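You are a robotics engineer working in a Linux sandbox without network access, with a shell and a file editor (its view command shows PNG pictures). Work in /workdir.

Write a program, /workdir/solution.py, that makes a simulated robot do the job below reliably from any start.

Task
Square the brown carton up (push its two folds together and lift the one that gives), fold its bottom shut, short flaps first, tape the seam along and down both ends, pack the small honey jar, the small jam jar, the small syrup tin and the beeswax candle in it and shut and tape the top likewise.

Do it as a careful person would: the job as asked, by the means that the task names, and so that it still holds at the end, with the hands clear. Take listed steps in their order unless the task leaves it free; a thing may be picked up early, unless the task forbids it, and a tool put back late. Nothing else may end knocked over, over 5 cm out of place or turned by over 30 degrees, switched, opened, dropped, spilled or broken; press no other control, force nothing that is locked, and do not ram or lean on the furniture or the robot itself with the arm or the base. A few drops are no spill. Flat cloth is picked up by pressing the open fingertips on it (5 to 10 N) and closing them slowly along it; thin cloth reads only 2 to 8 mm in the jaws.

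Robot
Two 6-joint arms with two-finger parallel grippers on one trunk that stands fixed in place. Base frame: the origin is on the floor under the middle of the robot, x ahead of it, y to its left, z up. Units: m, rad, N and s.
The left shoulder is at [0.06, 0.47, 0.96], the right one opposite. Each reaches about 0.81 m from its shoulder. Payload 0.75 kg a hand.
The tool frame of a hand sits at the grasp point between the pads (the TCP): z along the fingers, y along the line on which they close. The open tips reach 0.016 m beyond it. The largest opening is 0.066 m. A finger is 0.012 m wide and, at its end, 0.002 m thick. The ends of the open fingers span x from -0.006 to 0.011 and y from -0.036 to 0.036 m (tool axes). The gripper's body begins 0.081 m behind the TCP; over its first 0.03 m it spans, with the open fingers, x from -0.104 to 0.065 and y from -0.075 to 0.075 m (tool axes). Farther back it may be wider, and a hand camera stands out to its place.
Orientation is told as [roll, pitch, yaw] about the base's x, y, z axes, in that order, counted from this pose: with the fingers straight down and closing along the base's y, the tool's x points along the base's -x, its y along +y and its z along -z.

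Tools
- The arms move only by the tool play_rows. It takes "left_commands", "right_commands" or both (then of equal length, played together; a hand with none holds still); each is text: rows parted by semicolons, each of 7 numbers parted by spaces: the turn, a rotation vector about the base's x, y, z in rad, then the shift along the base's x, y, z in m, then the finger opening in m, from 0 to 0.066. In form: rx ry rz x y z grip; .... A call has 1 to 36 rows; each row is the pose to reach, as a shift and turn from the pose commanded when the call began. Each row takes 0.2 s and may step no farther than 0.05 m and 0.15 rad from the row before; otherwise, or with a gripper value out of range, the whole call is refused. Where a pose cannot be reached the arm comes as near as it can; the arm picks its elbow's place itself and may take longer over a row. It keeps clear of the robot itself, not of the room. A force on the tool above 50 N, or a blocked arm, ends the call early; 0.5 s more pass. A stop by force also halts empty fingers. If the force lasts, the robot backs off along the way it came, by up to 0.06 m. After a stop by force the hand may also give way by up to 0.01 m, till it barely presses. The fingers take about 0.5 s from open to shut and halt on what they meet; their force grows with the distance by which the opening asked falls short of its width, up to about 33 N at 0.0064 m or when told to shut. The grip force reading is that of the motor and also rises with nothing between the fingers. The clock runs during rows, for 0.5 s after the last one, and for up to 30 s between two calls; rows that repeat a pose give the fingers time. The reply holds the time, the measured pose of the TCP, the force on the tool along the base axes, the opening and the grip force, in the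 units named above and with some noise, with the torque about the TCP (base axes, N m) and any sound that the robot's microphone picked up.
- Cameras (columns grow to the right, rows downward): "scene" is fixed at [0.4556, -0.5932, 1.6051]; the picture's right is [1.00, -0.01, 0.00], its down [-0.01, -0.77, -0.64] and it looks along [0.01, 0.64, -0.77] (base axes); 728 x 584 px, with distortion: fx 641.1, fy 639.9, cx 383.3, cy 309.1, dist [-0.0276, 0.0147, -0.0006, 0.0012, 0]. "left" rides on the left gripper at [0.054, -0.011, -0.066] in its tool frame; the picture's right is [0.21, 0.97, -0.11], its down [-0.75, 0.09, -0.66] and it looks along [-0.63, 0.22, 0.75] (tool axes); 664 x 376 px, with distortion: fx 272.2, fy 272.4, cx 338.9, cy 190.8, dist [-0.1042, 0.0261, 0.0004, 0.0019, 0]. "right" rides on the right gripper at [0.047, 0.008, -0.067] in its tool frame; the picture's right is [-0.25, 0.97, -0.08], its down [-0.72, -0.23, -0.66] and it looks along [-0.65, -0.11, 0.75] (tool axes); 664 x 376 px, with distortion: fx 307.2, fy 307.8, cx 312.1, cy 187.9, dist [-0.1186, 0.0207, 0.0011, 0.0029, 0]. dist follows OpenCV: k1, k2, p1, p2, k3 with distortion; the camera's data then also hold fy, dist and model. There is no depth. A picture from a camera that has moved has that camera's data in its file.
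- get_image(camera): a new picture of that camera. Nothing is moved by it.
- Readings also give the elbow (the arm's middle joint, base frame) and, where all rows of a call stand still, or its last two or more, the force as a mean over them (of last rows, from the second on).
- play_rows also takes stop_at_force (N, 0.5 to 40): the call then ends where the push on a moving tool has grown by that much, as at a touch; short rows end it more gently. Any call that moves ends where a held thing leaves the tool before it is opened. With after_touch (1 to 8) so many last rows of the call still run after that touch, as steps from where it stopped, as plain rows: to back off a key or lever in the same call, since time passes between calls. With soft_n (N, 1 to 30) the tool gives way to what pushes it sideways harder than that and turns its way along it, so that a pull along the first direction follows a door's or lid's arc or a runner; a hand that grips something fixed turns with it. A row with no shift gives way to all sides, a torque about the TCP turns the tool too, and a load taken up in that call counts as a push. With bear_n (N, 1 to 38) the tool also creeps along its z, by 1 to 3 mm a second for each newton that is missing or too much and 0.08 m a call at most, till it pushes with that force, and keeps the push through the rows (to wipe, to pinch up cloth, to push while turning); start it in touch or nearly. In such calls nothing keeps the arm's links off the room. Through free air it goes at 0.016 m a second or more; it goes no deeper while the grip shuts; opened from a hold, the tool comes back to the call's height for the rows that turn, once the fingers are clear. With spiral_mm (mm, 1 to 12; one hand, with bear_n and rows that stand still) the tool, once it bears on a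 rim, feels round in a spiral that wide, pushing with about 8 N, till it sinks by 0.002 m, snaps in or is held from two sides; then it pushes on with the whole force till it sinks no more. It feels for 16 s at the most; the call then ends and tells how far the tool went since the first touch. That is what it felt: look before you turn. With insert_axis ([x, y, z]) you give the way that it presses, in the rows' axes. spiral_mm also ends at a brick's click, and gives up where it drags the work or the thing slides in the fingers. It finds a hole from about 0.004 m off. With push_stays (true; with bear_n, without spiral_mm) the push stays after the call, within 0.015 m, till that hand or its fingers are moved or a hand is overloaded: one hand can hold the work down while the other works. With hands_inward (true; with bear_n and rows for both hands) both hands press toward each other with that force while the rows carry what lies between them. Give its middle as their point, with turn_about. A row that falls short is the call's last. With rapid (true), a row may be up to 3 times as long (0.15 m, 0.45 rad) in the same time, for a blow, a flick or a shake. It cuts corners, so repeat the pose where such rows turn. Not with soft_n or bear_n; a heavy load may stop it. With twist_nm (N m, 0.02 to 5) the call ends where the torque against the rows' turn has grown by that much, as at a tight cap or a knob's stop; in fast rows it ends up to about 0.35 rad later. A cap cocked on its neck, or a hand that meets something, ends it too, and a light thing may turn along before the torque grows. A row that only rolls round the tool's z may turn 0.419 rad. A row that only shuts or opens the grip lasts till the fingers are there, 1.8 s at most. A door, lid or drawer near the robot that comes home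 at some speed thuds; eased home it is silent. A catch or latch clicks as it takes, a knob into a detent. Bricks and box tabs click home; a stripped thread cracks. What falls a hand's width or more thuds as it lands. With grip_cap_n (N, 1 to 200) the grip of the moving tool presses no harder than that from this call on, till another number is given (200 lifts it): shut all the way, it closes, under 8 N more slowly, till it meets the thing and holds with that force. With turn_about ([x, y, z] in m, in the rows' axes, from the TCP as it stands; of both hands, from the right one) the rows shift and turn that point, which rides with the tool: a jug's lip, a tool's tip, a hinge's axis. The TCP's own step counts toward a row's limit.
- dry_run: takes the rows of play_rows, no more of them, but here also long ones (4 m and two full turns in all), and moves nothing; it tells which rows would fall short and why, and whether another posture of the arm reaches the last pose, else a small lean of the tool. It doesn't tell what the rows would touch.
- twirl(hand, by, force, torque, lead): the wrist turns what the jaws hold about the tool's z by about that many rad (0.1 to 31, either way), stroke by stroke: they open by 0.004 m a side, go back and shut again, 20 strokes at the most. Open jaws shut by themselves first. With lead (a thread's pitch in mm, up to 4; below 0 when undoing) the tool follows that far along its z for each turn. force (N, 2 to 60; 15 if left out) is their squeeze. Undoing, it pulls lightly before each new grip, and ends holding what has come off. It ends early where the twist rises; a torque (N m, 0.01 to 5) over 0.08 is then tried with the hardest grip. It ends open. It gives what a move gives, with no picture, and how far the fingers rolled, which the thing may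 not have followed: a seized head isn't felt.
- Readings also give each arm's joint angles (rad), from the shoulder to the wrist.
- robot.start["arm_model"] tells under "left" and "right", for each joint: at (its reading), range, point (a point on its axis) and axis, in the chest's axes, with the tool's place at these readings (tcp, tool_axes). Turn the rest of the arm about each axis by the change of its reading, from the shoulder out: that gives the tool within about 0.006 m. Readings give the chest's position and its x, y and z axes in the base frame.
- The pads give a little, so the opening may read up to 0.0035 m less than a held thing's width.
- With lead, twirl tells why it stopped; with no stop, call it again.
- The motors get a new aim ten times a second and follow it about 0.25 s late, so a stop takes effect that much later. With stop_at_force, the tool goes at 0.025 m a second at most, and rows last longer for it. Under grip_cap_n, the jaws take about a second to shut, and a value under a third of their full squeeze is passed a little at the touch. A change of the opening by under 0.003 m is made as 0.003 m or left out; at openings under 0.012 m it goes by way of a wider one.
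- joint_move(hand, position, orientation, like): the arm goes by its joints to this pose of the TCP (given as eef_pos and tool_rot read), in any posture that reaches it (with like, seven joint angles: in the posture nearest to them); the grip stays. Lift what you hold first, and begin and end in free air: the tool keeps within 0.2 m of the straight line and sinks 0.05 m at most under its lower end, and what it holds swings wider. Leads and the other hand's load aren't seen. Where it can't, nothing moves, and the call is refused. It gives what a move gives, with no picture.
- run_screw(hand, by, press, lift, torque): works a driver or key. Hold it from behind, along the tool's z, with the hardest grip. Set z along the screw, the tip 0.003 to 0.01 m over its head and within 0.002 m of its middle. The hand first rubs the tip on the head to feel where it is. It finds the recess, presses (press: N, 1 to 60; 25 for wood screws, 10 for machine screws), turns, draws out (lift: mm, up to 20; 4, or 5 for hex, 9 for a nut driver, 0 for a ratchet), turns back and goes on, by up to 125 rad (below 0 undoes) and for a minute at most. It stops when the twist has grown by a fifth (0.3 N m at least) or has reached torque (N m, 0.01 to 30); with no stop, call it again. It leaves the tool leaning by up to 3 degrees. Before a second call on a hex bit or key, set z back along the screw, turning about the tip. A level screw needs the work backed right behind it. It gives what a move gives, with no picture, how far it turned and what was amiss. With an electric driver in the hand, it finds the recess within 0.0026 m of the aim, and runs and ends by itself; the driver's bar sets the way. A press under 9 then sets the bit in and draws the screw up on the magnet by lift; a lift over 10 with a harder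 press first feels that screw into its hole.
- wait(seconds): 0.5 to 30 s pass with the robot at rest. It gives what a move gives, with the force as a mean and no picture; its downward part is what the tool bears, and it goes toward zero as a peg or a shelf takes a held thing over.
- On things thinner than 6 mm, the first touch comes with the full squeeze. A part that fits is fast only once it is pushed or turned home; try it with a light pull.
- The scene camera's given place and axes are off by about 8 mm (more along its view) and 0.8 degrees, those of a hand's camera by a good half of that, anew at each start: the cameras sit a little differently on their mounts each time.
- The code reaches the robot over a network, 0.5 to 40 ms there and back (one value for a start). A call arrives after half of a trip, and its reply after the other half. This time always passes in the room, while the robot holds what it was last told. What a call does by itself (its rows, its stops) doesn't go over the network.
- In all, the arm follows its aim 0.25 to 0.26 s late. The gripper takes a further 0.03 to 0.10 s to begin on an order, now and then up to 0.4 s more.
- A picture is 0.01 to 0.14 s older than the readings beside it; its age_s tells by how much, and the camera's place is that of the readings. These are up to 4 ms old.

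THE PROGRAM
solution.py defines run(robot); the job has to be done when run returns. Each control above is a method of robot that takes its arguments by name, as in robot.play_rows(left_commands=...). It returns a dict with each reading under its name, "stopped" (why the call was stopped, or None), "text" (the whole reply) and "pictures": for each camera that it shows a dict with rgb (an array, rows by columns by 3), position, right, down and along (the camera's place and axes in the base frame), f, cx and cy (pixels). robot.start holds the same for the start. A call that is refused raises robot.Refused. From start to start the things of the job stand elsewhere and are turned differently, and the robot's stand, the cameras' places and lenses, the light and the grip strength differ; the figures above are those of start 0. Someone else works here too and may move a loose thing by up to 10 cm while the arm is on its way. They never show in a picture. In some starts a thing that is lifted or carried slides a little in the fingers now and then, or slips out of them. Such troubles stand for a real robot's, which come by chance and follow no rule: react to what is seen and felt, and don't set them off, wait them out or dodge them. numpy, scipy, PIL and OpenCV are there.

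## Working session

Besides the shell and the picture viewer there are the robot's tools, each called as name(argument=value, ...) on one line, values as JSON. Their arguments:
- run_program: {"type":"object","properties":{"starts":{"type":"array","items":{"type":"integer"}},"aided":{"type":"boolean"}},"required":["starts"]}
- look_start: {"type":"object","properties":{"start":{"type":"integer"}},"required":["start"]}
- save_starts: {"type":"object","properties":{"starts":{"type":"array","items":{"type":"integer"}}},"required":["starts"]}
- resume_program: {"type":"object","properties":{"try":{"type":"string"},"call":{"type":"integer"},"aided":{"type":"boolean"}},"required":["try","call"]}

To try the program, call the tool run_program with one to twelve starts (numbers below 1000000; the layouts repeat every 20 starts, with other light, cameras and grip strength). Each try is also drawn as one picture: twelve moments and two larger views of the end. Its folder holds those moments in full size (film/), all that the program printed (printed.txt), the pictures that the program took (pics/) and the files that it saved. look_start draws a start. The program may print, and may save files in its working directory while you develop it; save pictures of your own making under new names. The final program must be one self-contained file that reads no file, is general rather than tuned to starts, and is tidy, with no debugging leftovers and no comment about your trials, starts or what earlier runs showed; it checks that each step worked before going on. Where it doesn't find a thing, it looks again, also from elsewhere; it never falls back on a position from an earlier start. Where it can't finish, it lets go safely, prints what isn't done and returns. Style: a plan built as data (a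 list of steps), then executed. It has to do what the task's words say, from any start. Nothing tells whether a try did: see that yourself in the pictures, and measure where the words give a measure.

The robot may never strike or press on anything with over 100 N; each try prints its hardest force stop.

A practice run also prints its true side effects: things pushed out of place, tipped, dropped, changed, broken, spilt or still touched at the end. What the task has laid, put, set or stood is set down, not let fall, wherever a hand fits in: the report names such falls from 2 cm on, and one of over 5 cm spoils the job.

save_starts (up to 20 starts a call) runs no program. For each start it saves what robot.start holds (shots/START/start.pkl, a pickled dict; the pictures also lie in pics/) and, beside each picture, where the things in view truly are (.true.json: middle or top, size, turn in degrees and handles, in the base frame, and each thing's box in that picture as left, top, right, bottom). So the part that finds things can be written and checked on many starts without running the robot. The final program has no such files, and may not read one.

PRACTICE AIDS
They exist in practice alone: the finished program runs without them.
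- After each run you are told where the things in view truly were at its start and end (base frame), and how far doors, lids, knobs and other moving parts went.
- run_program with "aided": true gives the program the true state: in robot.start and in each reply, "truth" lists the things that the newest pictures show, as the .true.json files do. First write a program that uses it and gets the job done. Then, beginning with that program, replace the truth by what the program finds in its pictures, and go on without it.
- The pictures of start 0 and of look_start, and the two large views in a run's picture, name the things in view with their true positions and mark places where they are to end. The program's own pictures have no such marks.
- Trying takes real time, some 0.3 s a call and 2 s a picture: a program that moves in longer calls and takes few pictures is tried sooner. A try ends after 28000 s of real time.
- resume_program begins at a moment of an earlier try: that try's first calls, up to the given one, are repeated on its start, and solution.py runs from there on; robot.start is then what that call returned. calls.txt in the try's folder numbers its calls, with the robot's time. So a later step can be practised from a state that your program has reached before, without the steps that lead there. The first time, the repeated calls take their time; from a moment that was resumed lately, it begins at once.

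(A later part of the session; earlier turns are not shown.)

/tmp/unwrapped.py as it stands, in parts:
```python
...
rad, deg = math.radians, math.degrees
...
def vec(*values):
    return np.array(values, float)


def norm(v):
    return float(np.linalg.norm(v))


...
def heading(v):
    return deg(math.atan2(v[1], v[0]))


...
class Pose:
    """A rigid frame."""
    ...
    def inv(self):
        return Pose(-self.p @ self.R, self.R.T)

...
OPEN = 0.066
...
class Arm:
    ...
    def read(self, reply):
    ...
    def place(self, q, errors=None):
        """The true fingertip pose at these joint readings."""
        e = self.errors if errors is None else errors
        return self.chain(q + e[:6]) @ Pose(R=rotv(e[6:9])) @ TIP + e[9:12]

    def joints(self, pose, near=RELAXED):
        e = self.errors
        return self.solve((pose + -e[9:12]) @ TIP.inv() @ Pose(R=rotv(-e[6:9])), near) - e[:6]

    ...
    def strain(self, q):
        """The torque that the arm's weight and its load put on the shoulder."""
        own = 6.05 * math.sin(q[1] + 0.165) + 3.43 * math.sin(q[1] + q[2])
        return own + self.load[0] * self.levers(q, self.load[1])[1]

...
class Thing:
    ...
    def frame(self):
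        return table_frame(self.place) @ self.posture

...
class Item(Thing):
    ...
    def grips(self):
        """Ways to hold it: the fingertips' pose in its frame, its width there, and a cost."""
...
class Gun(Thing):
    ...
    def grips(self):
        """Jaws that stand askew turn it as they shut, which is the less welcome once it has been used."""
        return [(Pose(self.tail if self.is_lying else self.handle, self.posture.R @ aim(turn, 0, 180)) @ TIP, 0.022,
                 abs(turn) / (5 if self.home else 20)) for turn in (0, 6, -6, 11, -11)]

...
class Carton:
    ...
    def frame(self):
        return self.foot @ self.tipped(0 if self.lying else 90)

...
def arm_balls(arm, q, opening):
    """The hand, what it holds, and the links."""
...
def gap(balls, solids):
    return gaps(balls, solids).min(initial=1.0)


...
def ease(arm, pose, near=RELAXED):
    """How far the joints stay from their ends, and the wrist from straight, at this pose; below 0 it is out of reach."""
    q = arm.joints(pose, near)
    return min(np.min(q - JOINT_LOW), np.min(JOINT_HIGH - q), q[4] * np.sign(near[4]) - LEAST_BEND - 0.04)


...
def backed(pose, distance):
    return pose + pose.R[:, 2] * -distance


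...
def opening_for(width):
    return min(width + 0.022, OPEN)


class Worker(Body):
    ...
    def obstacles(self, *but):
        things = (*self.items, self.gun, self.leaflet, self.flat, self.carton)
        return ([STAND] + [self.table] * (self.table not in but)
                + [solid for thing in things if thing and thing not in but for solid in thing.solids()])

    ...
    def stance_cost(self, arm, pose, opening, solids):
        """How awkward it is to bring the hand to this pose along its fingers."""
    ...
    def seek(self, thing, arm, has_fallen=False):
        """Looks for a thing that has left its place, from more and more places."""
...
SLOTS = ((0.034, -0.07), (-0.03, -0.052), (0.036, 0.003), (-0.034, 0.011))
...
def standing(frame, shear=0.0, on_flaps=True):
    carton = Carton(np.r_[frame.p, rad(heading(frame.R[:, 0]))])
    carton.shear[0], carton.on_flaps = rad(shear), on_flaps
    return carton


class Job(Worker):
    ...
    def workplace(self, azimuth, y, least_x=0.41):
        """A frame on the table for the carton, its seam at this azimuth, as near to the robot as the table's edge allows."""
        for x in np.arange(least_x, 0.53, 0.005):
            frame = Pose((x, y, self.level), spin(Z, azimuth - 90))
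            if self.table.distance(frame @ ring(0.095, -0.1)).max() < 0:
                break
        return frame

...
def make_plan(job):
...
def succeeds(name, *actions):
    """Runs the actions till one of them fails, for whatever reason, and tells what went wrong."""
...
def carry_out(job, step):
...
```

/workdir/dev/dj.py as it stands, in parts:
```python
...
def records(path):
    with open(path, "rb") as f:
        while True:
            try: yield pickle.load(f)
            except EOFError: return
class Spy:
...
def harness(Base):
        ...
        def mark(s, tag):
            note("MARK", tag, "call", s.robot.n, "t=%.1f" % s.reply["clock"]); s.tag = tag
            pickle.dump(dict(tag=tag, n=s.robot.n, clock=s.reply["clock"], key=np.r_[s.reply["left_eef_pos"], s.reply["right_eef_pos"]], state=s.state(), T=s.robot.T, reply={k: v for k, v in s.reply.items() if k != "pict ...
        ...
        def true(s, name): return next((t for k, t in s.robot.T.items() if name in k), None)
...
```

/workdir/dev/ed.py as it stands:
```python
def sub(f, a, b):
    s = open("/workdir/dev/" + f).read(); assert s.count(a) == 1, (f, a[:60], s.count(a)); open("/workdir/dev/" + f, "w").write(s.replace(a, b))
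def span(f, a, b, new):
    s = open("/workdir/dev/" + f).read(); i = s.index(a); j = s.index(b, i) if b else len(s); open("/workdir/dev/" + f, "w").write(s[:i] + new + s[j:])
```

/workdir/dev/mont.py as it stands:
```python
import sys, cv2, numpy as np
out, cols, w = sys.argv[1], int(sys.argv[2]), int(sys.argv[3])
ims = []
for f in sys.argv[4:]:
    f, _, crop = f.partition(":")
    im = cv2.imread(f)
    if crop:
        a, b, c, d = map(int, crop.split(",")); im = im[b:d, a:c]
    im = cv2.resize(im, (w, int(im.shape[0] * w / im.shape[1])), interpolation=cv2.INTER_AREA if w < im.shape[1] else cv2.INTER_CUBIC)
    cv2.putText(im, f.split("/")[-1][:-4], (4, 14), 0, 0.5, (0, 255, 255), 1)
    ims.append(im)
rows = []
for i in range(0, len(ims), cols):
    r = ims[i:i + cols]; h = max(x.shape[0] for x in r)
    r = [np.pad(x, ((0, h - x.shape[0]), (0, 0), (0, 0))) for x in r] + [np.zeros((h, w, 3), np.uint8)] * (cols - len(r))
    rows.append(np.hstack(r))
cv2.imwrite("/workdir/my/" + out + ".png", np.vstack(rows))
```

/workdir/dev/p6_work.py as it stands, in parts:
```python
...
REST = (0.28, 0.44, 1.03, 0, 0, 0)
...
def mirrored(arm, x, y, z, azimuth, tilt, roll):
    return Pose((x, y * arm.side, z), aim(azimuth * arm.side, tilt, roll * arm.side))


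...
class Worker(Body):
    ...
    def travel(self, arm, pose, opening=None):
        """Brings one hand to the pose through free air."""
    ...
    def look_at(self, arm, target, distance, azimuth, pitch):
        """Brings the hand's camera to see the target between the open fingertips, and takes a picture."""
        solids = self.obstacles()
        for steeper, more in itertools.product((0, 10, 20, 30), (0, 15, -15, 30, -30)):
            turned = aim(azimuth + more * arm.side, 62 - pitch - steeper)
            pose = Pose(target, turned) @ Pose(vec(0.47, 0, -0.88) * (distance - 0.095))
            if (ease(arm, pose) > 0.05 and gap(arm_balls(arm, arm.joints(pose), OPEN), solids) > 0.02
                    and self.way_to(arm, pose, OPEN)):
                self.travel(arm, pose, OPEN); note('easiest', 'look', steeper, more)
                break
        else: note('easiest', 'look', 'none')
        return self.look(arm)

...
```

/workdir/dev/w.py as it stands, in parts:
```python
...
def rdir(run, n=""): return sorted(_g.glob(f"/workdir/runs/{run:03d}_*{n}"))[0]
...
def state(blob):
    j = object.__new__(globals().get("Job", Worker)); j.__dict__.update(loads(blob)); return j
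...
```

```bash
cd /workdir/dev; sed -n '/def take_gun/,/def roller/p' p7_job.py | head -50; echo ......; sed -n '/def packing/,$p' p7_job.py; grep -n "    def " p7_job.py | sed -n '22,60p' | tr -s ' ' | cut -c1-60 | tr '\n' ' '
```

```text
    def take_gun(self):
        right = self.right
        self.lift_gun()
        self.travel(right, right.place(GUN_UP))
        self.swing(right, right.place(GUN_READY), GUN_READY)

    def return_gun(self):
        right = self.right
        if right.q[4] < 0:
            self.travel(right, right.place(GUN_READY))
            self.swing(right, right.place(GUN_UP), GUN_UP)
        if right in self.held and self.held[right][0] is self.gun:
            self.shift_gun(0)
            self.travel(right, self.hoisted(self.gun.home @ self.held[right][1].inv())); self.gunsay("hoisted %.4f" % (right.width - self.held[right][2]), Pose())
            self.put(right, self.gun.home)
            self.release(right)

    def hoisted(self, pose):
        """The hand's pose so high over this one that the gun's nose is free however it sags; from now on the arm allows for that."""
        right, held = self.right, self.held[self.right][1]
        right.bulk = np.vstack([carried(self.gun.balls, held @ self.gun.sagged(angle)) for angle in (0, 22, 45)])
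        return pose + (Z * 0.17 + (right.shoulder - pose.p) * (0.065, 0.065, 0))

    def straighten_gun(self, top):
        """The heavy gun sags in the jaws when it is lifted; now that it hangs, a left fingertip pushes it back by its side plate."""
        left, right = self.arms
        self.travel(right, self.gun_at(top, 0.03, 0.09, 20))
        held = self.held[right][1]

        def nudge(turn, tilt):
            return [Pose(right.pose @ held @ self.gun.sagged(angle) @ self.gun.plate, top.R @ aim(turn, tilt)) for angle in (55, 40, 25, 10, 0)]

        first, *path = nudge(*self.easiest(left, nudge, variants((-130, -120), (75, 85, 65))))
        self.travel(left, first, 0.0); self.gunsay("sagged", top)
        self.work({left: path}, step=0.01)
        self.settle({left: path[-1]}); self.gunsay("straight", top); self.peek("settled")
        self.go({left: [backed(path[-2], 0.06)]})
        right.bulk, self.held[right], self.give = carried(self.gun.balls, held), (self.gun, held, right.width), 0.0

    def gun_at(self, top, *station):
        """The hand's pose that has the roller at the station."""
        return top @ Pose(X * self.tape_aim) @ self.gun.rolling(*station) @ self.held[self.right][1].inv()

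    def roller_over(self, top):
......
    def packing(self, item, limit=4.0):
        """A grasp of the item, and a frame in a free slot at which that hand can set it down."""
        floor = self.carton.frame @ Pose(Z * (1.5 * CARD - HALF_HEIGHT))
        walls = self.carton.solids()
        others = [part.solid(floor @ place) for other, place in self.packed.items() for part in other.parts]
        slots = [slot for slot in SLOTS[:2 if len(self.packed) < 2 else 4] if all(norm(place.p[:2] - slot) > 0.03 for place in self.packed.values())]
        kinds = {(arm, *grip.R[2].round(2), width): (cost, arm, grip, width) for cost, arm, grip, width in self.grasps(item)[::-1]}
        options = []
        for (cost, arm, grip, width), slot, azimuth in itertools.product(kinds.values(), slots, range(0, 360, 15)):
            place = Pose((*slot, 0), spin(Z, azimuth - heading(grip.R[:, 2])))
            pose = floor @ place @ grip
            slack = min(ease(arm, pose + Z * rise) for rise in (0, 0.1, 0.21))
            if slack > 0.04 and gap(carried(item.balls, floor @ place), others) > 0:
                balls = np.vstack([hand_balls(pose + Z * rise, width + 0.008) for rise in np.arange(0, 0.1, 0.015)])
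                strain = arm.strain(arm.joints(pose + Z * 0.21))
                tightness = (200 * max(0, 0.016 - gap(balls, walls)) + 30 * max(0, 0.005 - gap(balls, others))
                             + 3 * max(0, strain - 8.1))
                if tightness < limit:
                    options.append((cost + tightness + max(0, 0.3 - slack), arm, grip, width, floor, place))
        if not options:
            raise Trouble(f"no hand gets the {item.name} into the carton")
        return min(options, key=lambda option: option[0])[1:]

    def shift_for(self, plan, side):
        """Leaves the carton where it is or draws it to where the plan works out, toward that side if it can; tells whether it does."""
        here = self.carton.place
        for y in (None, *vec(0.06, 0.09, 0.02, -0.02, -0.06, -0.09) * side):
            station = (90, y) if y else None
            if station:
                self.carton.place = np.r_[self.workplace(*station).p, 0]
            try:
                plan()
            except Trouble:
                continue
            finally:
                self.carton.place = here
            if station:
                self.bring(station, 0.02)
            return True
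        return False

    def pack(self, item):
        if item in self.packed:
            return
        side = np.sign(item.place[1])
        self.inspect()
        if not any(self.shift_for(lambda: self.packing(item, limit), side) for limit in (1.2, 2.2)):
            wanted = np.c_[[self.workplace(90, 0.09 * side).p, item.frame.p], (0.15, 0.02)]
            self.shift_for(lambda: self.parking(item, wanted), -side)
            self.set_aside(item, wanted)
            self.shift_for(lambda: self.packing(item, 2.2), side)
        arm, _, _, floor, place = self.pick(item, lambda: self.packing(item))
        pose = floor @ place @ self.held[arm][1].inv()
        if ease(arm, arm.goal + Z * 0.05) > 0.02:
            self.go({arm: [arm.goal + Z * 0.05]}, step=0.01)
        self.travel(self.other(arm), mirrored(self.other(arm), *REST))
        self.travel(arm, pose + Z * 0.21)
        self.go({arm: [pose + Z * 0.09] * 2}, step=0.02)
        self.settle({arm: pose + Z * 0.09}, 0.002, 2)
        self.put(arm, floor @ place)
        self.packed[item], item.home, item.place = place, item.frame, None
        self.release(arm); self.mark("put")
        self.go({arm: [pose + Z * 0.18]})

    def check_packed(self, item):
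        """Checks that the spot where the item was felt to stand lies between the carton's walls as they are now seen."""
        self.inspect()
        if np.any(np.abs(self.carton.frame.inv() @ item.home.p)[:2] > (HALF_WIDTH, HALF_LENGTH)):
            item.place = np.r_[item.home.p[:2], self.level, 0]
            del self.packed[item]
            raise Trouble(f"the {item.name} is not in the carton")

    def back_off(self, arm):
        """Takes all push off the hand, lets go of card, and draws the hand back or up from what it touches."""
        def room(shift):
            return [gap(hand_balls(arm.pose + shift * share, arm.width), self.obstacles()) for share in (0, 0.25, 0.5, 0.75, 1)]

        self.go({arm: [arm.pose] + [0.03] * 3 * arm.has_card})
        shift = max(arm.pose.R[:, 2] * -0.045 + Z * 0.01, Z * 0.05, key=lambda shift: sum(room(shift)))
        if room(shift)[0] < 0.01:
            self.go({arm: [arm.pose + shift]}, step=0.015)

    def clear_hands(self):
        """Sets down what the hands hold, looks for what they have lost and brings them to rest."""
        lost = {arm: self.held[arm] for arm in self.emptied()}
        for arm, (thing, held, _) in lost.items():
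            thing.place = np.r_[(arm.pose @ held).p[:2], self.level, 0]
            self.empty(arm)
        for arm in self.arms:
            with contextlib.suppress(Trouble):
                self.back_off(arm)
            if arm is self.right:
                self.return_gun()
            if arm in self.held:
                self.set_down(arm, self.held[arm][0].home)
            if arm in lost:
                thing = lost[arm][0]
                self.seek(thing, arm, has_fallen=True)
                thing.is_astray = apart(thing.frame, thing.home) > 0.035
            self.travel(arm, mirrored(arm, *REST), OPEN)
226: def carry(self, paths, opening, force, carton): 238: def slide(self, target): 244: def sliding(tilt, lean): 252: def drag(self, target, again): 257: def preference(arm): 264: def dragging(tilt, roll): 280: def bring(self, station, leeway): 294: def fold_first(self): 303: def gripped(tilt): 315: def push(angle, off=0.003): 334: def fold_long(self): 344: def gripped(tilt, *angles): 347: def short(side, angle, reach, x=0.013): 350: def far(turn, tilt): 353: def near(turn, tilt): 386: def lift_gun(self): 389: def grasp(): 403: def laying_place(self): 410: def turn_gun_up(self, frame): 429: def take_gun(self): 435: def return_gun(self): 446: def hoisted(self, pose): 452: def straighten_gun(self, top): 458: def nudge(turn, tilt): 468: def gun_at(self, top, *station): 472: def roller_over(self, top): 475: def shift_gun(self, give, slide=0.0): 482: def roll(self, top, stations, push=np.zeros(3)): 496: def run_wall(self, top, stations, force, limit): 510: def land(self, top, station): 520: def start_strip(self, top, force): 530: def run_seam(self, top, stations): 545: def lay_tape(self): 551: def astride(turn, tilt): 554: def behind(tilt): 557: def over_stand(z): 585: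 def taping_place(self): 593: def tape(self): 606: def tape_found(self): 
```

```bash
cd /workdir/dev; ./mkd survey; tail -62 ../runs/159_start994/calls.txt | awk '{printf "%s %s %s; ", $1,$2,substr($4,1,4)}'; echo; ls ../runs/159_start994/pics/*.png | tail -12 | xargs -n1 basename | tr '\n' ' '; echo; tail -70 ../runs/159_start993/calls.txt | awk '{printf "%s %s %s; ", $1,$2,substr($4,1,4)}'; echo; ls ../runs/159_start993/pics/*.png | tail -24 | xargs -n1 basename | tr '\n' ' '; grep -n "def suits_table" -A8 p?_*.py; grep -n "def ease" -A14 p?_*.py; grep -n "def aim" -A6 p0_core.py
```

```text
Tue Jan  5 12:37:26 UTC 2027
420 851.1 get_; 421 854.4 play; 422 855.1 play; 423 857.9 play; 424 858.6 join; 425 859.3 play; 426 860.8 play; 427 861.6 join; 428 863.0 join; 429 863.0 get_; 430 865.7 play; 431 865.7 get_; 432 867.5 play; 433 867.5 get_; 434 867.9 get_; 435 870.0 play; 436 870.0 get_; 437 872.0 play; 438 872.0 get_; 439 874.1 play; 440 874.1 get_; 441 877.0 play; 442 879.7 play; 443 879.7 get_; 444 883.1 play; 445 883.1 get_; 446 883.1 get_; 447 887.1 play; 448 887.8 play; 449 888.7 play; 450 889.4 play; 451 892.8 play; 452 895.5 play; 453 895.5 get_; 454 899.1 play; 455 899.1 get_; 456 899.1 get_; 457 903.1 play; 458 903.8 play; 459 904.8 play; 460 905.5 play; 461 908.9 play; 462 911.6 play; 463 911.6 get_; 464 915.2 play; 465 915.2 get_; 466 915.2 get_; 467 919.2 play; 468 919.9 play; 469 920.8 play; 470 921.5 play; 471 924.9 play; 472 927.6 play; 473 927.6 get_; 474 931.2 play; 475 931.2 get_; 476 931.2 get_; 477 935.2 play; 478 936.0 play; 479 937.0 play; 480 937.7 play; 481 941.1 play; 
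475_left.png 477_right.png 478_scene.png 485_left.png 487_right.png 488_scene.png 495_left.png 497_right.png 498_scene.png 505_left.png 507_right.png 508_scene.png 
293 603.4 get_; 294 607.8 play; 295 607.8 get_; 296 607.9 get_; 297 608.9 play; 298 611.4 play; 299 612.4 play; 300 614.4 play; 301 615.1 play; 302 615.1 get_; 303 617.7 play; 304 618.5 join; 305 618.5 get_; 306 620.0 play; 307 620.1 get_; 308 622.2 play; 309 622.2 get_; 310 623.9 play; 311 624.0 get_; 312 624.5 get_; 313 624.5 get_; 314 624.5 get_; 315 624.6 get_; 316 627.0 play; 317 627.1 get_; 318 628.9 play; 319 628.9 get_; 320 631.7 play; 321 631.7 get_; 322 633.3 play; 323 635.1 play; 324 635.8 play; 325 638.1 play; 326 638.8 join; 327 641.4 play; 328 641.4 get_; 329 643.6 play; 330 643.6 get_; 331 643.6 get_; 332 647.3 play; 333 650.0 play; 334 650.8 play; 335 653.0 play; 336 655.5 play; 337 655.5 get_; 338 657.7 play; 339 657.7 get_; 340 657.8 get_; 341 661.3 play; 342 664.0 play; 343 664.8 play; 344 667.1 play; 345 669.7 play; 346 669.7 get_; 347 671.9 play; 348 671.9 get_; 349 671.9 get_; 350 675.6 play; 351 678.3 play; 352 679.0 play; 353 681.2 play; 354 683.8 play; 355 683.8 get_; 356 686.0 play; 357 686.0 get_; 358 686.0 get_; 359 689.6 play; 360 692.3 play; 361 693.0 play; 362 695.2 play; 
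336_scene.png 339_left.png 341_left.png 343_left.png 345_left.png 346_left.png 347_left.png 348_left.png 349_left.png 351_left.png 353_left.png 355_left.png 362_left.png 364_right.png 365_scene.png 371_left.png 373_right.png 374_scene.png 380_left.png 382_right.png 383_scene.png 389_left.png 391_right.png 392_scene.png p5_robot.py:22:def suits_table(pose):
p5_robot.py-23-    """Whether a hand at this pose over the table closes level and keeps off it."""
p5_robot.py-24-    return abs(pose.R[2, 1]) < 0.1 and np.all(hand_balls(pose, OPEN) @ (0, 0, 1, -1) > 0.003)
p5_robot.py-25-
p5_robot.py-26-
p5_robot.py-27-def arm_balls(arm, q, opening):
p5_robot.py-28-    """The hand, what it holds, and the links."""
p5_robot.py-29-    pose = arm.place(q)
p5_robot.py-30-    wrist = pose @ vec(0, 0, -0.216)
p5_robot.py:55:def ease(arm, pose, near=RELAXED):
p5_robot.py-56-    """How far the joints stay from their ends, and the wrist from straight, at this pose; below 0 it is out of reach."""
p5_robot.py-57-    q = arm.joints(pose, near)
p5_robot.py-58-    return min(np.min(q - JOINT_LOW), np.min(JOINT_HIGH - q), q[4] * np.sign(near[4]) - LEAST_BEND - 0.04)
p5_robot.py-59-
p5_robot.py-60-
p5_robot.py-61-def route(arm, end, opening, solids, margin=0.02, dodges=()):
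p5_robot.py-62-    """Postures that lead the arm from its aim to the end posture by straight ways of the joints, clear of the solids."""
p5_robot.py-63-    start = arm.q_sent
p5_robot.py-64-    needed = np.minimum.reduce([gaps(arm_balls(arm, q, opening), solids) - 0.004 for q in (start, end)] + [np.full(len(solids), margin)])
p5_robot.py-65-    stops = []
p5_robot.py-66-    for q in (start, end):
p5_robot.py-67-        pose = arm.place(q)
p5_robot.py-68-        inward = unit((arm.shoulder - pose.p) * (1, 1, 0))
p5_robot.py-69-        for shift in (pose.R[:, 2] * -0.05, Z * 0.04, Z * 0.1 + inward * 0.02, Z * 0.18 + inward * 0.06, Z * 0.1 + inward * 0.12,
62:def aim(azimuth, tilt, roll=0.0):
63-    """Tool axes: fingers tilted from straight down toward the azimuth, rolled about themselves."""
64-    return spin(Z, azimuth) @ spin(-Y, tilt) @ DOWN @ spin(Z, roll)
65-
66-
67-class Pose:
68-    """A rigid frame."""
```

run_program(starts=[993,994], aided=true)

```text
start 993: the program ran to its end; ended at 67 s after 58 calls; force stops 0; side effects: none; picture: runs/160_start993/film.png
truly, at the start (base frame, m): brown carton middle [0.444, 0.042, 0.735], turned -107.0 degrees; small honey jar middle [0.374, -0.336, 0.767], turned 171.0 degrees; brown carton inside top [0.402, 0.055, 0.821], turned -107.0 degrees; small jam jar middle [0.673, -0.358, 0.764], turned -95.0 degrees; small syrup tin middle [0.667, 0.221, 0.768], turned -142.0 degrees; beeswax candle middle [0.449, 0.247, 0.763], turned 96.0 degrees; brown carton back bottom flap middle [0.305, -0.094, 0.745], turned to 0.0 degrees (shut 90.0, open 0.0); brown carton back wall middle [0.395, -0.121, 0.745], turned to 178.0 degrees (shut 90.0, open 0.0); brown carton left bottom flap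 middle [0.368, 0.101, 0.742], turned to 0.0 degrees (shut 90.0, open 0.0); brown carton front bottom flap middle [0.355, 0.069, 0.735], turned to 0.0 degrees (shut 90.0, open 0.0); brown carton left wall middle [0.455, 0.075, 0.742], turned to 2.0 degrees (shut 90.0, open 0.0); brown carton back top flap middle [0.485, -0.148, 0.745], turned to 0.0 degrees (shut 90.0, open 0.0); brown carton left top flap middle [0.541, 0.049, 0.742], turned to 0.0 degrees (shut 90.0, open 0.0); brown carton front top flap middle [0.534, 0.014, 0.735], turned to 0.0 degrees (shut 90.0, open 0.0)
truly, at the end (base frame, m): brown carton middle [0.444, 0.042, 0.735], turned -107.0 degrees; small honey jar middle [0.374, -0.336, 0.767], turned 171.0 degrees; small jam jar middle [0.673, -0.358, 0.764], turned -95.0 degrees; small syrup tin middle [0.667, 0.221, 0.768], turned -142.0 degrees; beeswax candle middle [0.449, 0.247, 0.763], turned 96.0 degrees; red tape gun middle [0.496, -0.505, 0.762], turned -41.0 degrees; brown carton right wall middle [0.385, -0.155, 0.738], turned to 2.0 degrees (shut 90.0, open 0.0); brown carton right bottom flap middle [0.299, -0.128, 0.738], turned to -0.0 degrees (shut 90.0, open 0.0)
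truly, parts that move: brown carton back bottom flap turns from 90 (shut) to 0 (open) degrees: 0 at the start, 0 to 0 on the way, 0 at the end; brown carton back wall turns from 90 (shut) to 0 (open) degrees: 178 at the start, 178 to 178 on the way, 178 at the end; brown carton left bottom flap turns from 90 (shut) to 0 (open) degrees: 0 at the start, 0 to 0 on the way, 0 at the end; brown carton front bottom flap turns from 90 (shut) to 0 (open) degrees: 0 at the start, 0 to 0 on the way, 0 at the end; brown carton left wall turns from 90 (shut) to 0 (open) degrees: 2 at the start, 2 to 2 on the way, 2 at the end; brown carton back top flap turns from 90 (shut) to 0 (open) degrees: 0 at the start, 0 to 0 on the way, 0 at the end; brown carton left top flap turns from 90 (shut) to 0 (open) degrees: 0 at the start, 0 to 0 on the way, 0 at the end; brown carton front top flap turns from 90 (shut) to 0 (open) degrees: 0 at the start, 0 to 0 on the way, 0 at the end
reached survey

start 994: the program ran to its end; ended at 66 s after 58 calls; force stops 0; side effects: none; picture: runs/160_start994/film.png
truly, at the start (base frame, m): brown carton middle [0.427, 0.095, 0.736], turned -103.0 degrees; small honey jar middle [0.278, 0.257, 0.768], turned 31.0 degrees; brown carton inside top [0.383, 0.105, 0.823], turned -103.0 degrees; small jam jar middle [0.535, -0.313, 0.765], turned -167.0 degrees; small syrup tin middle [0.387, 0.31, 0.77], turned -9.0 degrees; beeswax candle middle [0.296, -0.29, 0.763], turned 106.0 degrees; brown carton left bottom flap middle [0.347, 0.15, 0.743], turned to 0.0 degrees (shut 90.0, open 0.0); brown carton left wall middle [0.435, 0.129, 0.743], turned to 2.0 degrees (shut 90.0, open 0.0); brown carton front bottom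 flap middle [0.335, 0.117, 0.736], turned to 0.0 degrees (shut 90.0, open 0.0); brown carton back bottom flap middle [0.297, -0.049, 0.746], turned to 0.0 degrees (shut 90.0, open 0.0); brown carton back wall middle [0.388, -0.07, 0.746], turned to 178.0 degrees (shut 90.0, open 0.0); brown carton left top flap middle [0.522, 0.109, 0.743], turned to 0.0 degrees (shut 90.0, open 0.0); brown carton front top flap middle [0.518, 0.074, 0.736], turned to 0.0 degrees (shut 90.0, open 0.0); brown carton back top flap middle [0.479, -0.092, 0.746], turned to 0.0 degrees (shut 90.0, open 0.0); carton leaflet middle [0.717, 0.044, 0.867], turned -87.0 degrees
truly, at the end (base frame, m): brown carton middle [0.427, 0.095, 0.736], turned -103.0 degrees; small honey jar middle [0.278, 0.257, 0.768], turned 31.0 degrees; brown carton inside top [0.383, 0.105, 0.823], turned -103.0 degrees; small jam jar middle [0.535, -0.313, 0.765], turned -167.0 degrees; small syrup tin middle [0.387, 0.31, 0.77], turned -9.0 degrees; beeswax candle middle [0.296, -0.29, 0.763], turned 106.0 degrees; red tape gun middle [0.425, -0.421, 0.763], turned -2.0 degrees; brown carton left bottom flap middle [0.347, 0.15, 0.743], turned to 0.0 degrees (shut 90.0, open 0.0)
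truly, parts that move: brown carton left bottom flap turns from 90 (shut) to 0 (open) degrees: 0 at the start, 0 to 0 on the way, 0 at the end; brown carton left wall turns from 90 (shut) to 0 (open) degrees: 2 at the start, 2 to 2 on the way, 2 at the end; brown carton front bottom flap turns from 90 (shut) to 0 (open) degrees: 0 at the start, 0 to 0 on the way, 0 at the end; brown carton back bottom flap turns from 90 (shut) to 0 (open) degrees: 0 at the start, 0 to 0 on the way, 0 at the end; brown carton back wall turns from 90 (shut) to 0 (open) degrees: 178 at the start, 178 to 178 on the way, 178 at the end; brown carton left top flap turns from 90 (shut) to 0 (open) degrees: 0 at the start, 0 to 0 on the way, 0 at the end; brown carton front top flap turns from 90 (shut) to 0 (open) degrees: 0 at the start, 0 to 0 on the way, 0 at the end; brown carton back top flap turns from 90 (shut) to 0 (open) degrees: 0 at the start, 0 to 0 on the way, 0 at the end
reached survey
```

```bash
cd /workdir/dev; P=../runs/159_start993/pics; ls $P/3[23]*.png | xargs -n1 basename | tr '\n' ' '; Q=../runs/159_start994/pics; ls $Q/4[4-7]*.png | xargs -n1 basename | tr '\n' ' '; python3 mont.py a 4 400 $(ls $P/3[2-5]*_left.png | tail -12); python3 mont.py b 4 400 $(ls $Q/4[5-7]*_right.png | tail -8); cat > t.py <<'E'
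exec(open("/workdir/dev/w.py").read())
j = state(list(records(rdir(160, 993) + "/marks.pkl"))[-1]["state"])
tin = j.items[2]; L = j.left
j.flat.place = None; j.carton = standing(j.workplace(90, -0.055), 0, False)
for it in j.items[:2]: it.place = None
j.packed = {j.items[0]: Pose((*SLOTS[0], 0)), j.items[1]: Pose((*SLOTS[1], 0))}
j.items[3].place[:2] = (j.M @ vec(0.488, 0.375, 0.763))[:2]
print("leaflet", j.leaflet.place, "tin", tin.place, "M", j.M.p, heading(j.M.R[:, 0]), L.shoulder)
for name, (x, y, yaw) in dict(before=(0.667, 0.221, -142), after=(0.68, 0.201, -125)).items():
    tin.place[:2] = (j.M @ vec(x, y, 0.768))[:2]; tin.place[3] = rad(yaw + heading(j.M.R[:, 0]))
    print(name, tin.place, "r", norm((tin.frame.p - L.shoulder)[:2]), "az", heading(tin.frame.p - L.shoulder), "in leaflet", j.leaflet.frame.inv() @ tin.frame.p)
    solids = j.obstacles(tin, j.table)
    for grip, width, cost in tin.grips():
        pose = tin.frame @ grip; slack = min(ease(L, pose), ease(L, backed(pose, 0.08)))
        if slack > -0.1:
            balls = np.vstack([arm_balls(L, L.joints(backed(pose, back)), opening_for(width)) for back in (0, 0.02, 0.05)])
            print("  az %.0f tilt %.0f camup %d w %.3f slack %.2f gap %.3f strain %.1f cost %.2f" % (heading(pose.R[:, 2]), deg(math.acos(-pose.R[2, 2])), pose.R[2, 0] > 0, width, slack, gap(balls, solids), L.strain(L.joints(pose)), j.stance_cost(L, pose, opening_for(width), solids)))
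E
python3 t.py
```

```text
324_left.png 326_right.png 327_scene.png 329_left.png 330_scene.png 336_scene.png 339_left.png 442_right.png 443_scene.png 451_left.png 452_scene.png 461_scene.png 463_right.png 465_right.png 466_right.png 468_right.png 470_right.png 472_right.png 475_left.png 477_right.png 478_scene.png leaflet [ 0.662 -0.051  0.733 -0.209] tin [0.664 0.224 0.734 0.653] M [-0.003 -0.001 -0.   ] 0.33592605708256196 [0.06 0.47 0.96]
before [ 0.662  0.223  0.734 -2.473] r 0.6508675403842703 az -22.259408965578483 in leaflet [-0.057  0.269  0.   ]
  az -52 tilt 15 camup 0 w 0.052 slack -0.01 gap 0.086 strain 9.3 cost inf
  az -52 tilt 15 camup 1 w 0.052 slack -0.09 gap 0.082 strain 9.4 cost inf
  az -52 tilt 22 camup 0 w 0.052 slack 0.13 gap 0.084 strain 9.0 cost 1.03
  az -52 tilt 22 camup 1 w 0.052 slack 0.10 gap 0.081 strain 9.1 cost 1.10
  az -52 tilt 30 camup 0 w 0.052 slack 0.21 gap 0.083 strain 8.7 cost 0.80
  az -52 tilt 30 camup 1 w 0.052 slack 0.19 gap 0.073 strain 8.8 cost 0.84
  az -52 tilt 42 camup 0 w 0.052 slack 0.26 gap 0.082 strain 8.3 cost 0.55
  az -52 tilt 42 camup 1 w 0.052 slack 0.25 gap 0.049 strain 8.4 cost 0.59
  az -52 tilt 54 camup 0 w 0.052 slack 0.26 gap 0.070 strain 8.1 cost 0.43
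  az -52 tilt 54 camup 1 w 0.052 slack 0.26 gap 0.020 strain 8.1 cost 0.45
  az -52 tilt 66 camup 0 w 0.052 slack 0.21 gap 0.051 strain 8.0 cost 0.41
  az 38 tilt 30 camup 1 w 0.036 slack -0.10 gap 0.044 strain 9.4 cost inf
  az 38 tilt 42 camup 0 w 0.036 slack -0.03 gap 0.043 strain 9.3 cost inf
  az 38 tilt 42 camup 1 w 0.036 slack -0.02 gap 0.027 strain 9.3 cost inf
  az 38 tilt 54 camup 0 w 0.036 slack -0.04 gap -0.004 strain 9.2 cost inf
  az 38 tilt 54 camup 1 w 0.036 slack -0.02 gap 0.000 strain 9.2 cost inf
after [ 0.675  0.204  0.734 -2.176] r 0.6706893604956745 az -23.410201356207555 in leaflet [-0.04   0.252  0.   ]
  az -35 tilt 22 camup 0 w 0.052 slack 0.06 gap 0.060 strain 9.2 cost 1.20
  az -35 tilt 22 camup 1 w 0.052 slack 0.02 gap 0.058 strain 9.3 cost inf
  az -35 tilt 30 camup 0 w 0.052 slack 0.17 gap 0.059 strain 8.8 cost 0.89
  az -35 tilt 30 camup 1 w 0.052 slack 0.16 gap 0.058 strain 8.9 cost 0.93
  az -35 tilt 42 camup 0 w 0.052 slack 0.07 gap 0.058 strain 8.4 cost 0.76
  az -35 tilt 42 camup 1 w 0.052 slack 0.10 gap 0.057 strain 8.4 cost 0.75
  az -35 tilt 54 camup 0 w 0.052 slack -0.03 gap 0.058 strain 8.0 cost inf
  az -35 tilt 54 camup 1 w 0.052 slack -0.03 gap 0.033 strain 8.1 cost inf
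  az -35 tilt 66 camup 0 w 0.052 slack 0.19 gap 0.057 strain 7.9 cost 0.39
```

View /workdir/my/a.png

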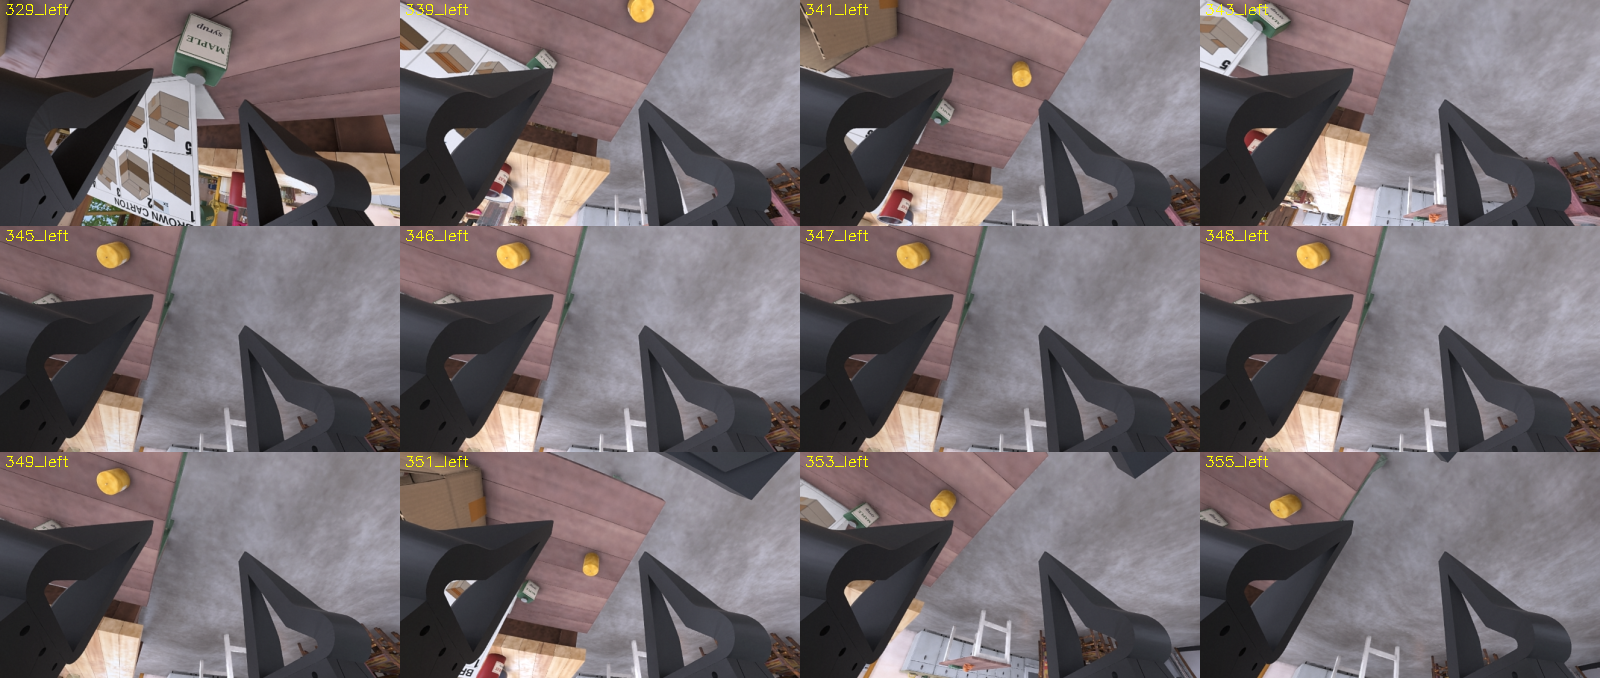

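View /workdir/my/b.png

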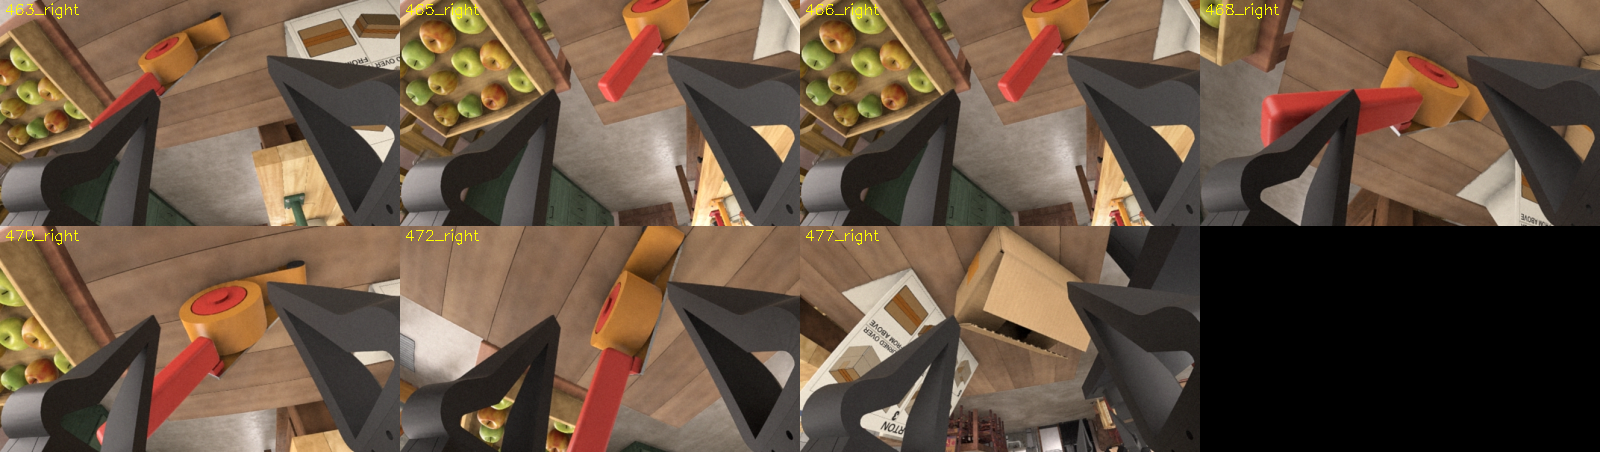

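```bash
cd /workdir/dev; cat > x.py <<'E'
LOOSE, FROM = 9, "160_start993"
def run(robot):
    j = harness(Job)(robot); j.attempt = 0; j.firmness = 1.0
    tin = j.items[2]; L = j.left
    j.flat.place = None; j.carton = standing(j.workplace(90, -0.055), 0, False); j.carton.flaps[[0, 2]] = rad(-11)
    for it in j.items[:2]: it.place = None
    j.packed = {j.items[0]: Pose((*SLOTS[0], 0)), j.items[1]: Pose((*SLOTS[1], 0))}
    j.items[3].place[:2] = (j.M @ vec(0.488, 0.375, 0.763))[:2]
    tin.home = tin.frame; j.mark("lost")
    print(succeeds("seek", lambda: j.seek(tin, L, has_fallen=True)), tin.place, tin.is_lying, j.true("syrup tin"))
E
./mkx x.py
```

```text
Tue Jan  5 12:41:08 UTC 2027
```

resume_program(try="159_start993", call=301, aided=true)

```text
start 993: the program ran to its end; ended at 619 s after 9 calls; force stops 0; side effects: small syrup tin was let fall 3 cm into its place; picture: runs/161_start993/film.png
truly, at the start (base frame, m): brown carton middle [0.444, 0.042, 0.735], turned -107.0 degrees; small honey jar middle [0.374, -0.336, 0.767], turned 171.0 degrees; brown carton inside top [0.402, 0.055, 0.821], turned -107.0 degrees; small jam jar middle [0.673, -0.358, 0.764], turned -95.0 degrees; small syrup tin middle [0.667, 0.221, 0.768], turned -142.0 degrees; beeswax candle middle [0.449, 0.247, 0.763], turned 96.0 degrees; brown carton back bottom flap middle [0.305, -0.094, 0.745], turned to 0.0 degrees (shut 90.0, open 0.0); brown carton back wall middle [0.395, -0.121, 0.745], turned to 178.0 degrees (shut 90.0, open 0.0); brown carton left bottom flap middle [0.368, 0.101, 0.742], turned to 0.0 degrees (shut 90.0, open 0.0); brown carton front bottom flap middle [0.355, 0.069, 0.735], turned to 0.0 degrees (shut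 90.0, open 0.0); brown carton left wall middle [0.455, 0.075, 0.742], turned to 2.0 degrees (shut 90.0, open 0.0); brown carton back top flap middle [0.485, -0.148, 0.745], turned to 0.0 degrees (shut 90.0, open 0.0); brown carton left top flap middle [0.541, 0.049, 0.742], turned to 0.0 degrees (shut 90.0, open 0.0); brown carton front top flap middle [0.534, 0.014, 0.735], turned to 0.0 degrees (shut 90.0, open 0.0)
truly, at the end (base frame, m): brown carton middle [0.5, -0.058, 0.785], turned -92.0 degrees; small honey jar middle [0.458, -0.136, 0.774], turned 37.0 degrees; small jam jar middle [0.378, -0.113, 0.771], turned 98.0 degrees; small syrup tin middle [0.68, 0.201, 0.768], turned -125.0 degrees; beeswax candle middle [0.488, 0.375, 0.763], turned 96.0 degrees; brown carton right top flap middle [0.409, -0.18, 0.875], turned to -0.0 degrees (shut 90.0, open 0.0); brown carton left top flap middle [0.418, 0.063, 0.875], turned to 0.0 degrees (shut 90.0, open 0.0); brown carton left wall middle [0.418, 0.063, 0.785], turned to 87.8 degrees (shut 90.0, open 0.0); brown carton back top flap middle [0.318, -0.058, 0.878], turned to -11.0 degrees (shut 90.0, open 0.0); brown carton left bottom flap middle [0.418, 0.02, 0.739], turned to 89.9 degrees (shut 90.0, open 0.0); brown carton front top flap middle [0.508, -0.059, 0.878], turned to -10.7 degrees (shut 90.0, open 0.0); brown carton right wall middle [0.409, -0.18, 0.785], turned to 87.8 degrees (shut 90.0, open 0.0); brown carton back wall middle [0.327, -0.059, 0.785], turned to 92.2 degrees (shut 90.0, open 0.0); brown carton front bottom flap middle [0.457, -0.057, 0.735], turned to 90.2 degrees (shut 90.0, open 0.0); brown carton right bottom flap middle [0.409, -0.137, 0.739], turned to 89.9 degrees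 (shut 90.0, open 0.0); carton leaflet middle [0.765, -0.066, 0.866], turned -103.0 degrees
truly, parts that move: brown carton back bottom flap turns from 90 (shut) to 0 (open) degrees: 0 at the start, -1.4 to 90.3 on the way, 90.2 at the end; brown carton back wall turns from 90 (shut) to 0 (open) degrees: 178 at the start, 84 to 178 on the way, 92.2 at the end; brown carton left bottom flap turns from 90 (shut) to 0 (open) degrees: 0 at the start, 0 to 148.1 on the way, 89.9 at the end; brown carton front bottom flap turns from 90 (shut) to 0 (open) degrees: 0 at the start, -0.4 to 90.3 on the way, 90.2 at the end; brown carton left wall turns from 90 (shut) to 0 (open) degrees: 2 at the start, 2 to 96 on the way, 87.8 at the end; brown carton back top flap turns from 90 (shut) to 0 (open) degrees: 0 at the start, -11 to 2.7 on the way, -11 at the end; brown carton left top flap turns from 90 (shut) to 0 (open) degrees: 0 at the start, 0 to 0 on the way, 0 at the end; brown carton front top flap turns from 90 (shut) to 0 (open) degrees: 0 at the start, -10.7 to 1.1 on the way, -10.7 at the end
resumed 160_start993 survey 0.5411
True [0.707 0.201 0.733 6.072] True {'name': 'small syrup tin', 'centre': [0.68, 0.201, 0.768], 'size': [0.052, 0.036, 0.071], 'yaw': -125.0, 'tilt': 0, 'foot_top_z': [0.733, 0.804]}
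```

```bash
cd /workdir/dev; cut -c1-170 ../runs/161_start993/notes.txt | head -30; for f in t1.py t2.py t4.py t5.py t6.py t7.py ly.py; do echo "== $f"; head -c 420 $f; echo; done
```

```text
MARK lost call 0 t=615.1
TEXT 2 left hand out of reach, approached as far as the arm can: row 2 (row 2: joint 2 at its end (1 is at the shoulder); short by 0.011 m and 0.0 rad)
again 3 True sy0.92/0(0,3,3)
easiest look none
easiest look none
easiest look none
easiest look none
again 4 True sy0.95/0(-4,17,-67)
== t1.py
exec(open("/workdir/dev/w.py").read())
d=rdir(146,"973"); R=list(records(d+"/looks.pkl")); j=state(R[0]["state"]); j,V=looks(d,j)
print(len(V), [v.camera.name[0] for v in V[:36]])
V=V[:33]
def show(views):
    grid = lattice(np.arange(0.25, 0.65, 0.01), np.arange(-0.3, 0.3, 0.01), [TABLE_GUESS]).reshape(-1, 3)
    F=flat_frame(views[-1].T); L=F.inv()@grid; ins=(np.abs(L[:,0])<0.11)&(L[:,1]>-0.26)&(L[:,1]<0.09); out=(
== t2.py
exec(open("/workdir/dev/w.py").read())
seen={}
for f in sorted(glob.glob("/workdir/runs/*_start*/marks.pkl")):
    n=f.split("/")[-2]
    try: j=state(next(records(f))["state"]); seen[n.split("_")[1]]=(n,[(c.name,c.cast) for c in j.cameras.values()])
    except Exception as e: pass
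L=sorted([(c[0]+c[2],n,name,c) for n,cs in seen.values() for name,c in cs],key=lambda r:-r[0])
print(len(seen),len(L)); A=np.array([l[3] 
== t4.py
__name__="x"; exec(open("/workdir/dev/t3.py").read())
cv2.setNumThreads(1)
part=int(sys.argv[1]); D=[os.path.dirname(f) for r in (123,125,126,132) for f in sorted(glob.glob("/workdir/runs/%d_start*/looks.pkl"%r))]
for i,d in enumerate(D):
    if i%2!=part: continue
    rng=np.random.default_rng(i+int(sys.argv[2])); j0=state(next(records(d+"/marks.pkl"))["state"]); gains={}; want={}
    for c in j0.cameras.values():
 
== t5.py
__name__="x"; exec(open("/workdir/dev/t3.py").read())
cv2.setNumThreads(1)
part=int(sys.argv[1]); D=[os.path.dirname(f) for r in (123,125,126,132) for f in sorted(glob.glob("/workdir/runs/%d_start*/looks.pkl"%r))]
for i,d in enumerate(D):
    if i%2!=part: continue
    j0=state(next(records(d+"/marks.pkl"))["state"])
    R=next(records(d+"/looks.pkl")); j=state(R["state"]); j,V=looks(d,j,tags=["start"]); V=V[:17]; j.
== t6.py
exec(open("/workdir/dev/w.py").read())
def note(*a): pass
G=Gun(); held=(Pose(G.tail, aim(0, 45)) @ TIP).inv(); print(carried(G.balls, Pose(R=spin(Y, -45)) @ held)[-1], carried(G.balls, Pose(R=spin(Y, 45)) @ held)[-1])
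seen={}
for f in sorted(glob.glob("/workdir/runs/1*_start*/marks.pkl")):
    n=int(f.split("/")[-2].split("start")[1])
    try: seen[n%20]=state(next(records(f))["state"])
    except Exception: pass
fo
== t7.py
exec(open("/workdir/dev/w.py").read())
def note(*a): pass
j=state(list(records(rdir(151,"12")+"/marks.pkl"))[-1]["state"]); G=j.gun; R=j.right
for g,w,c in G.grips():
    p=G.frame@g; print(ints(p.p*1000),p.R[:,2],R.joints(p),ease(R,p),ints(gaps(arm_balls(R,R.joints(p),.044),j.obstacles(G,j.table))*1000))

== ly.py
exec(open("/workdir/dev/w.py").read())
note=lambda *a: None
def fresh(j):
    new=make_things()[0]
    for a,b in zip(new,j.items): a.place=None if b.place is None else b.place.copy()
    j.items=new
if __name__=="__main__" and sys.argv[0].endswith("ly.py"):
  for run,n,c in ((123,"864",(0.359,0.329)),(118,"826",None)):
    d=rdir(run,n); j,V=looks(d,tags=["pack:b:1"]); L=[l for l in open(d+"/notes.txt") if "left the
```

```bash
cd /workdir/dev; grep -n "itertools.product((0, 10, 20, 30" p6_work.py; cat > e.py <<'E'
from ed import *
sub("p6_work.py", "itertools.product((0, 10, 20, 30), (0, 15, -15, 30, -30))", "itertools.product((0, 10, 20, 30, -10, -20, -30, -40), (0, 15, -15, 30, -30))")
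E
PYTHONPATH=. python3 e.py; cat >> x.py <<'E'
    j.travel(L, mirrored(L, *REST), OPEN)
    print(carry_out(j, make_plan(j)[10]))
E
./mkx x.py
```

```text
91:        for steeper, more in itertools.product((0, 10, 20, 30), (0, 15, -15, 30, -30)):
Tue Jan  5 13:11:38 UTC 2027
```

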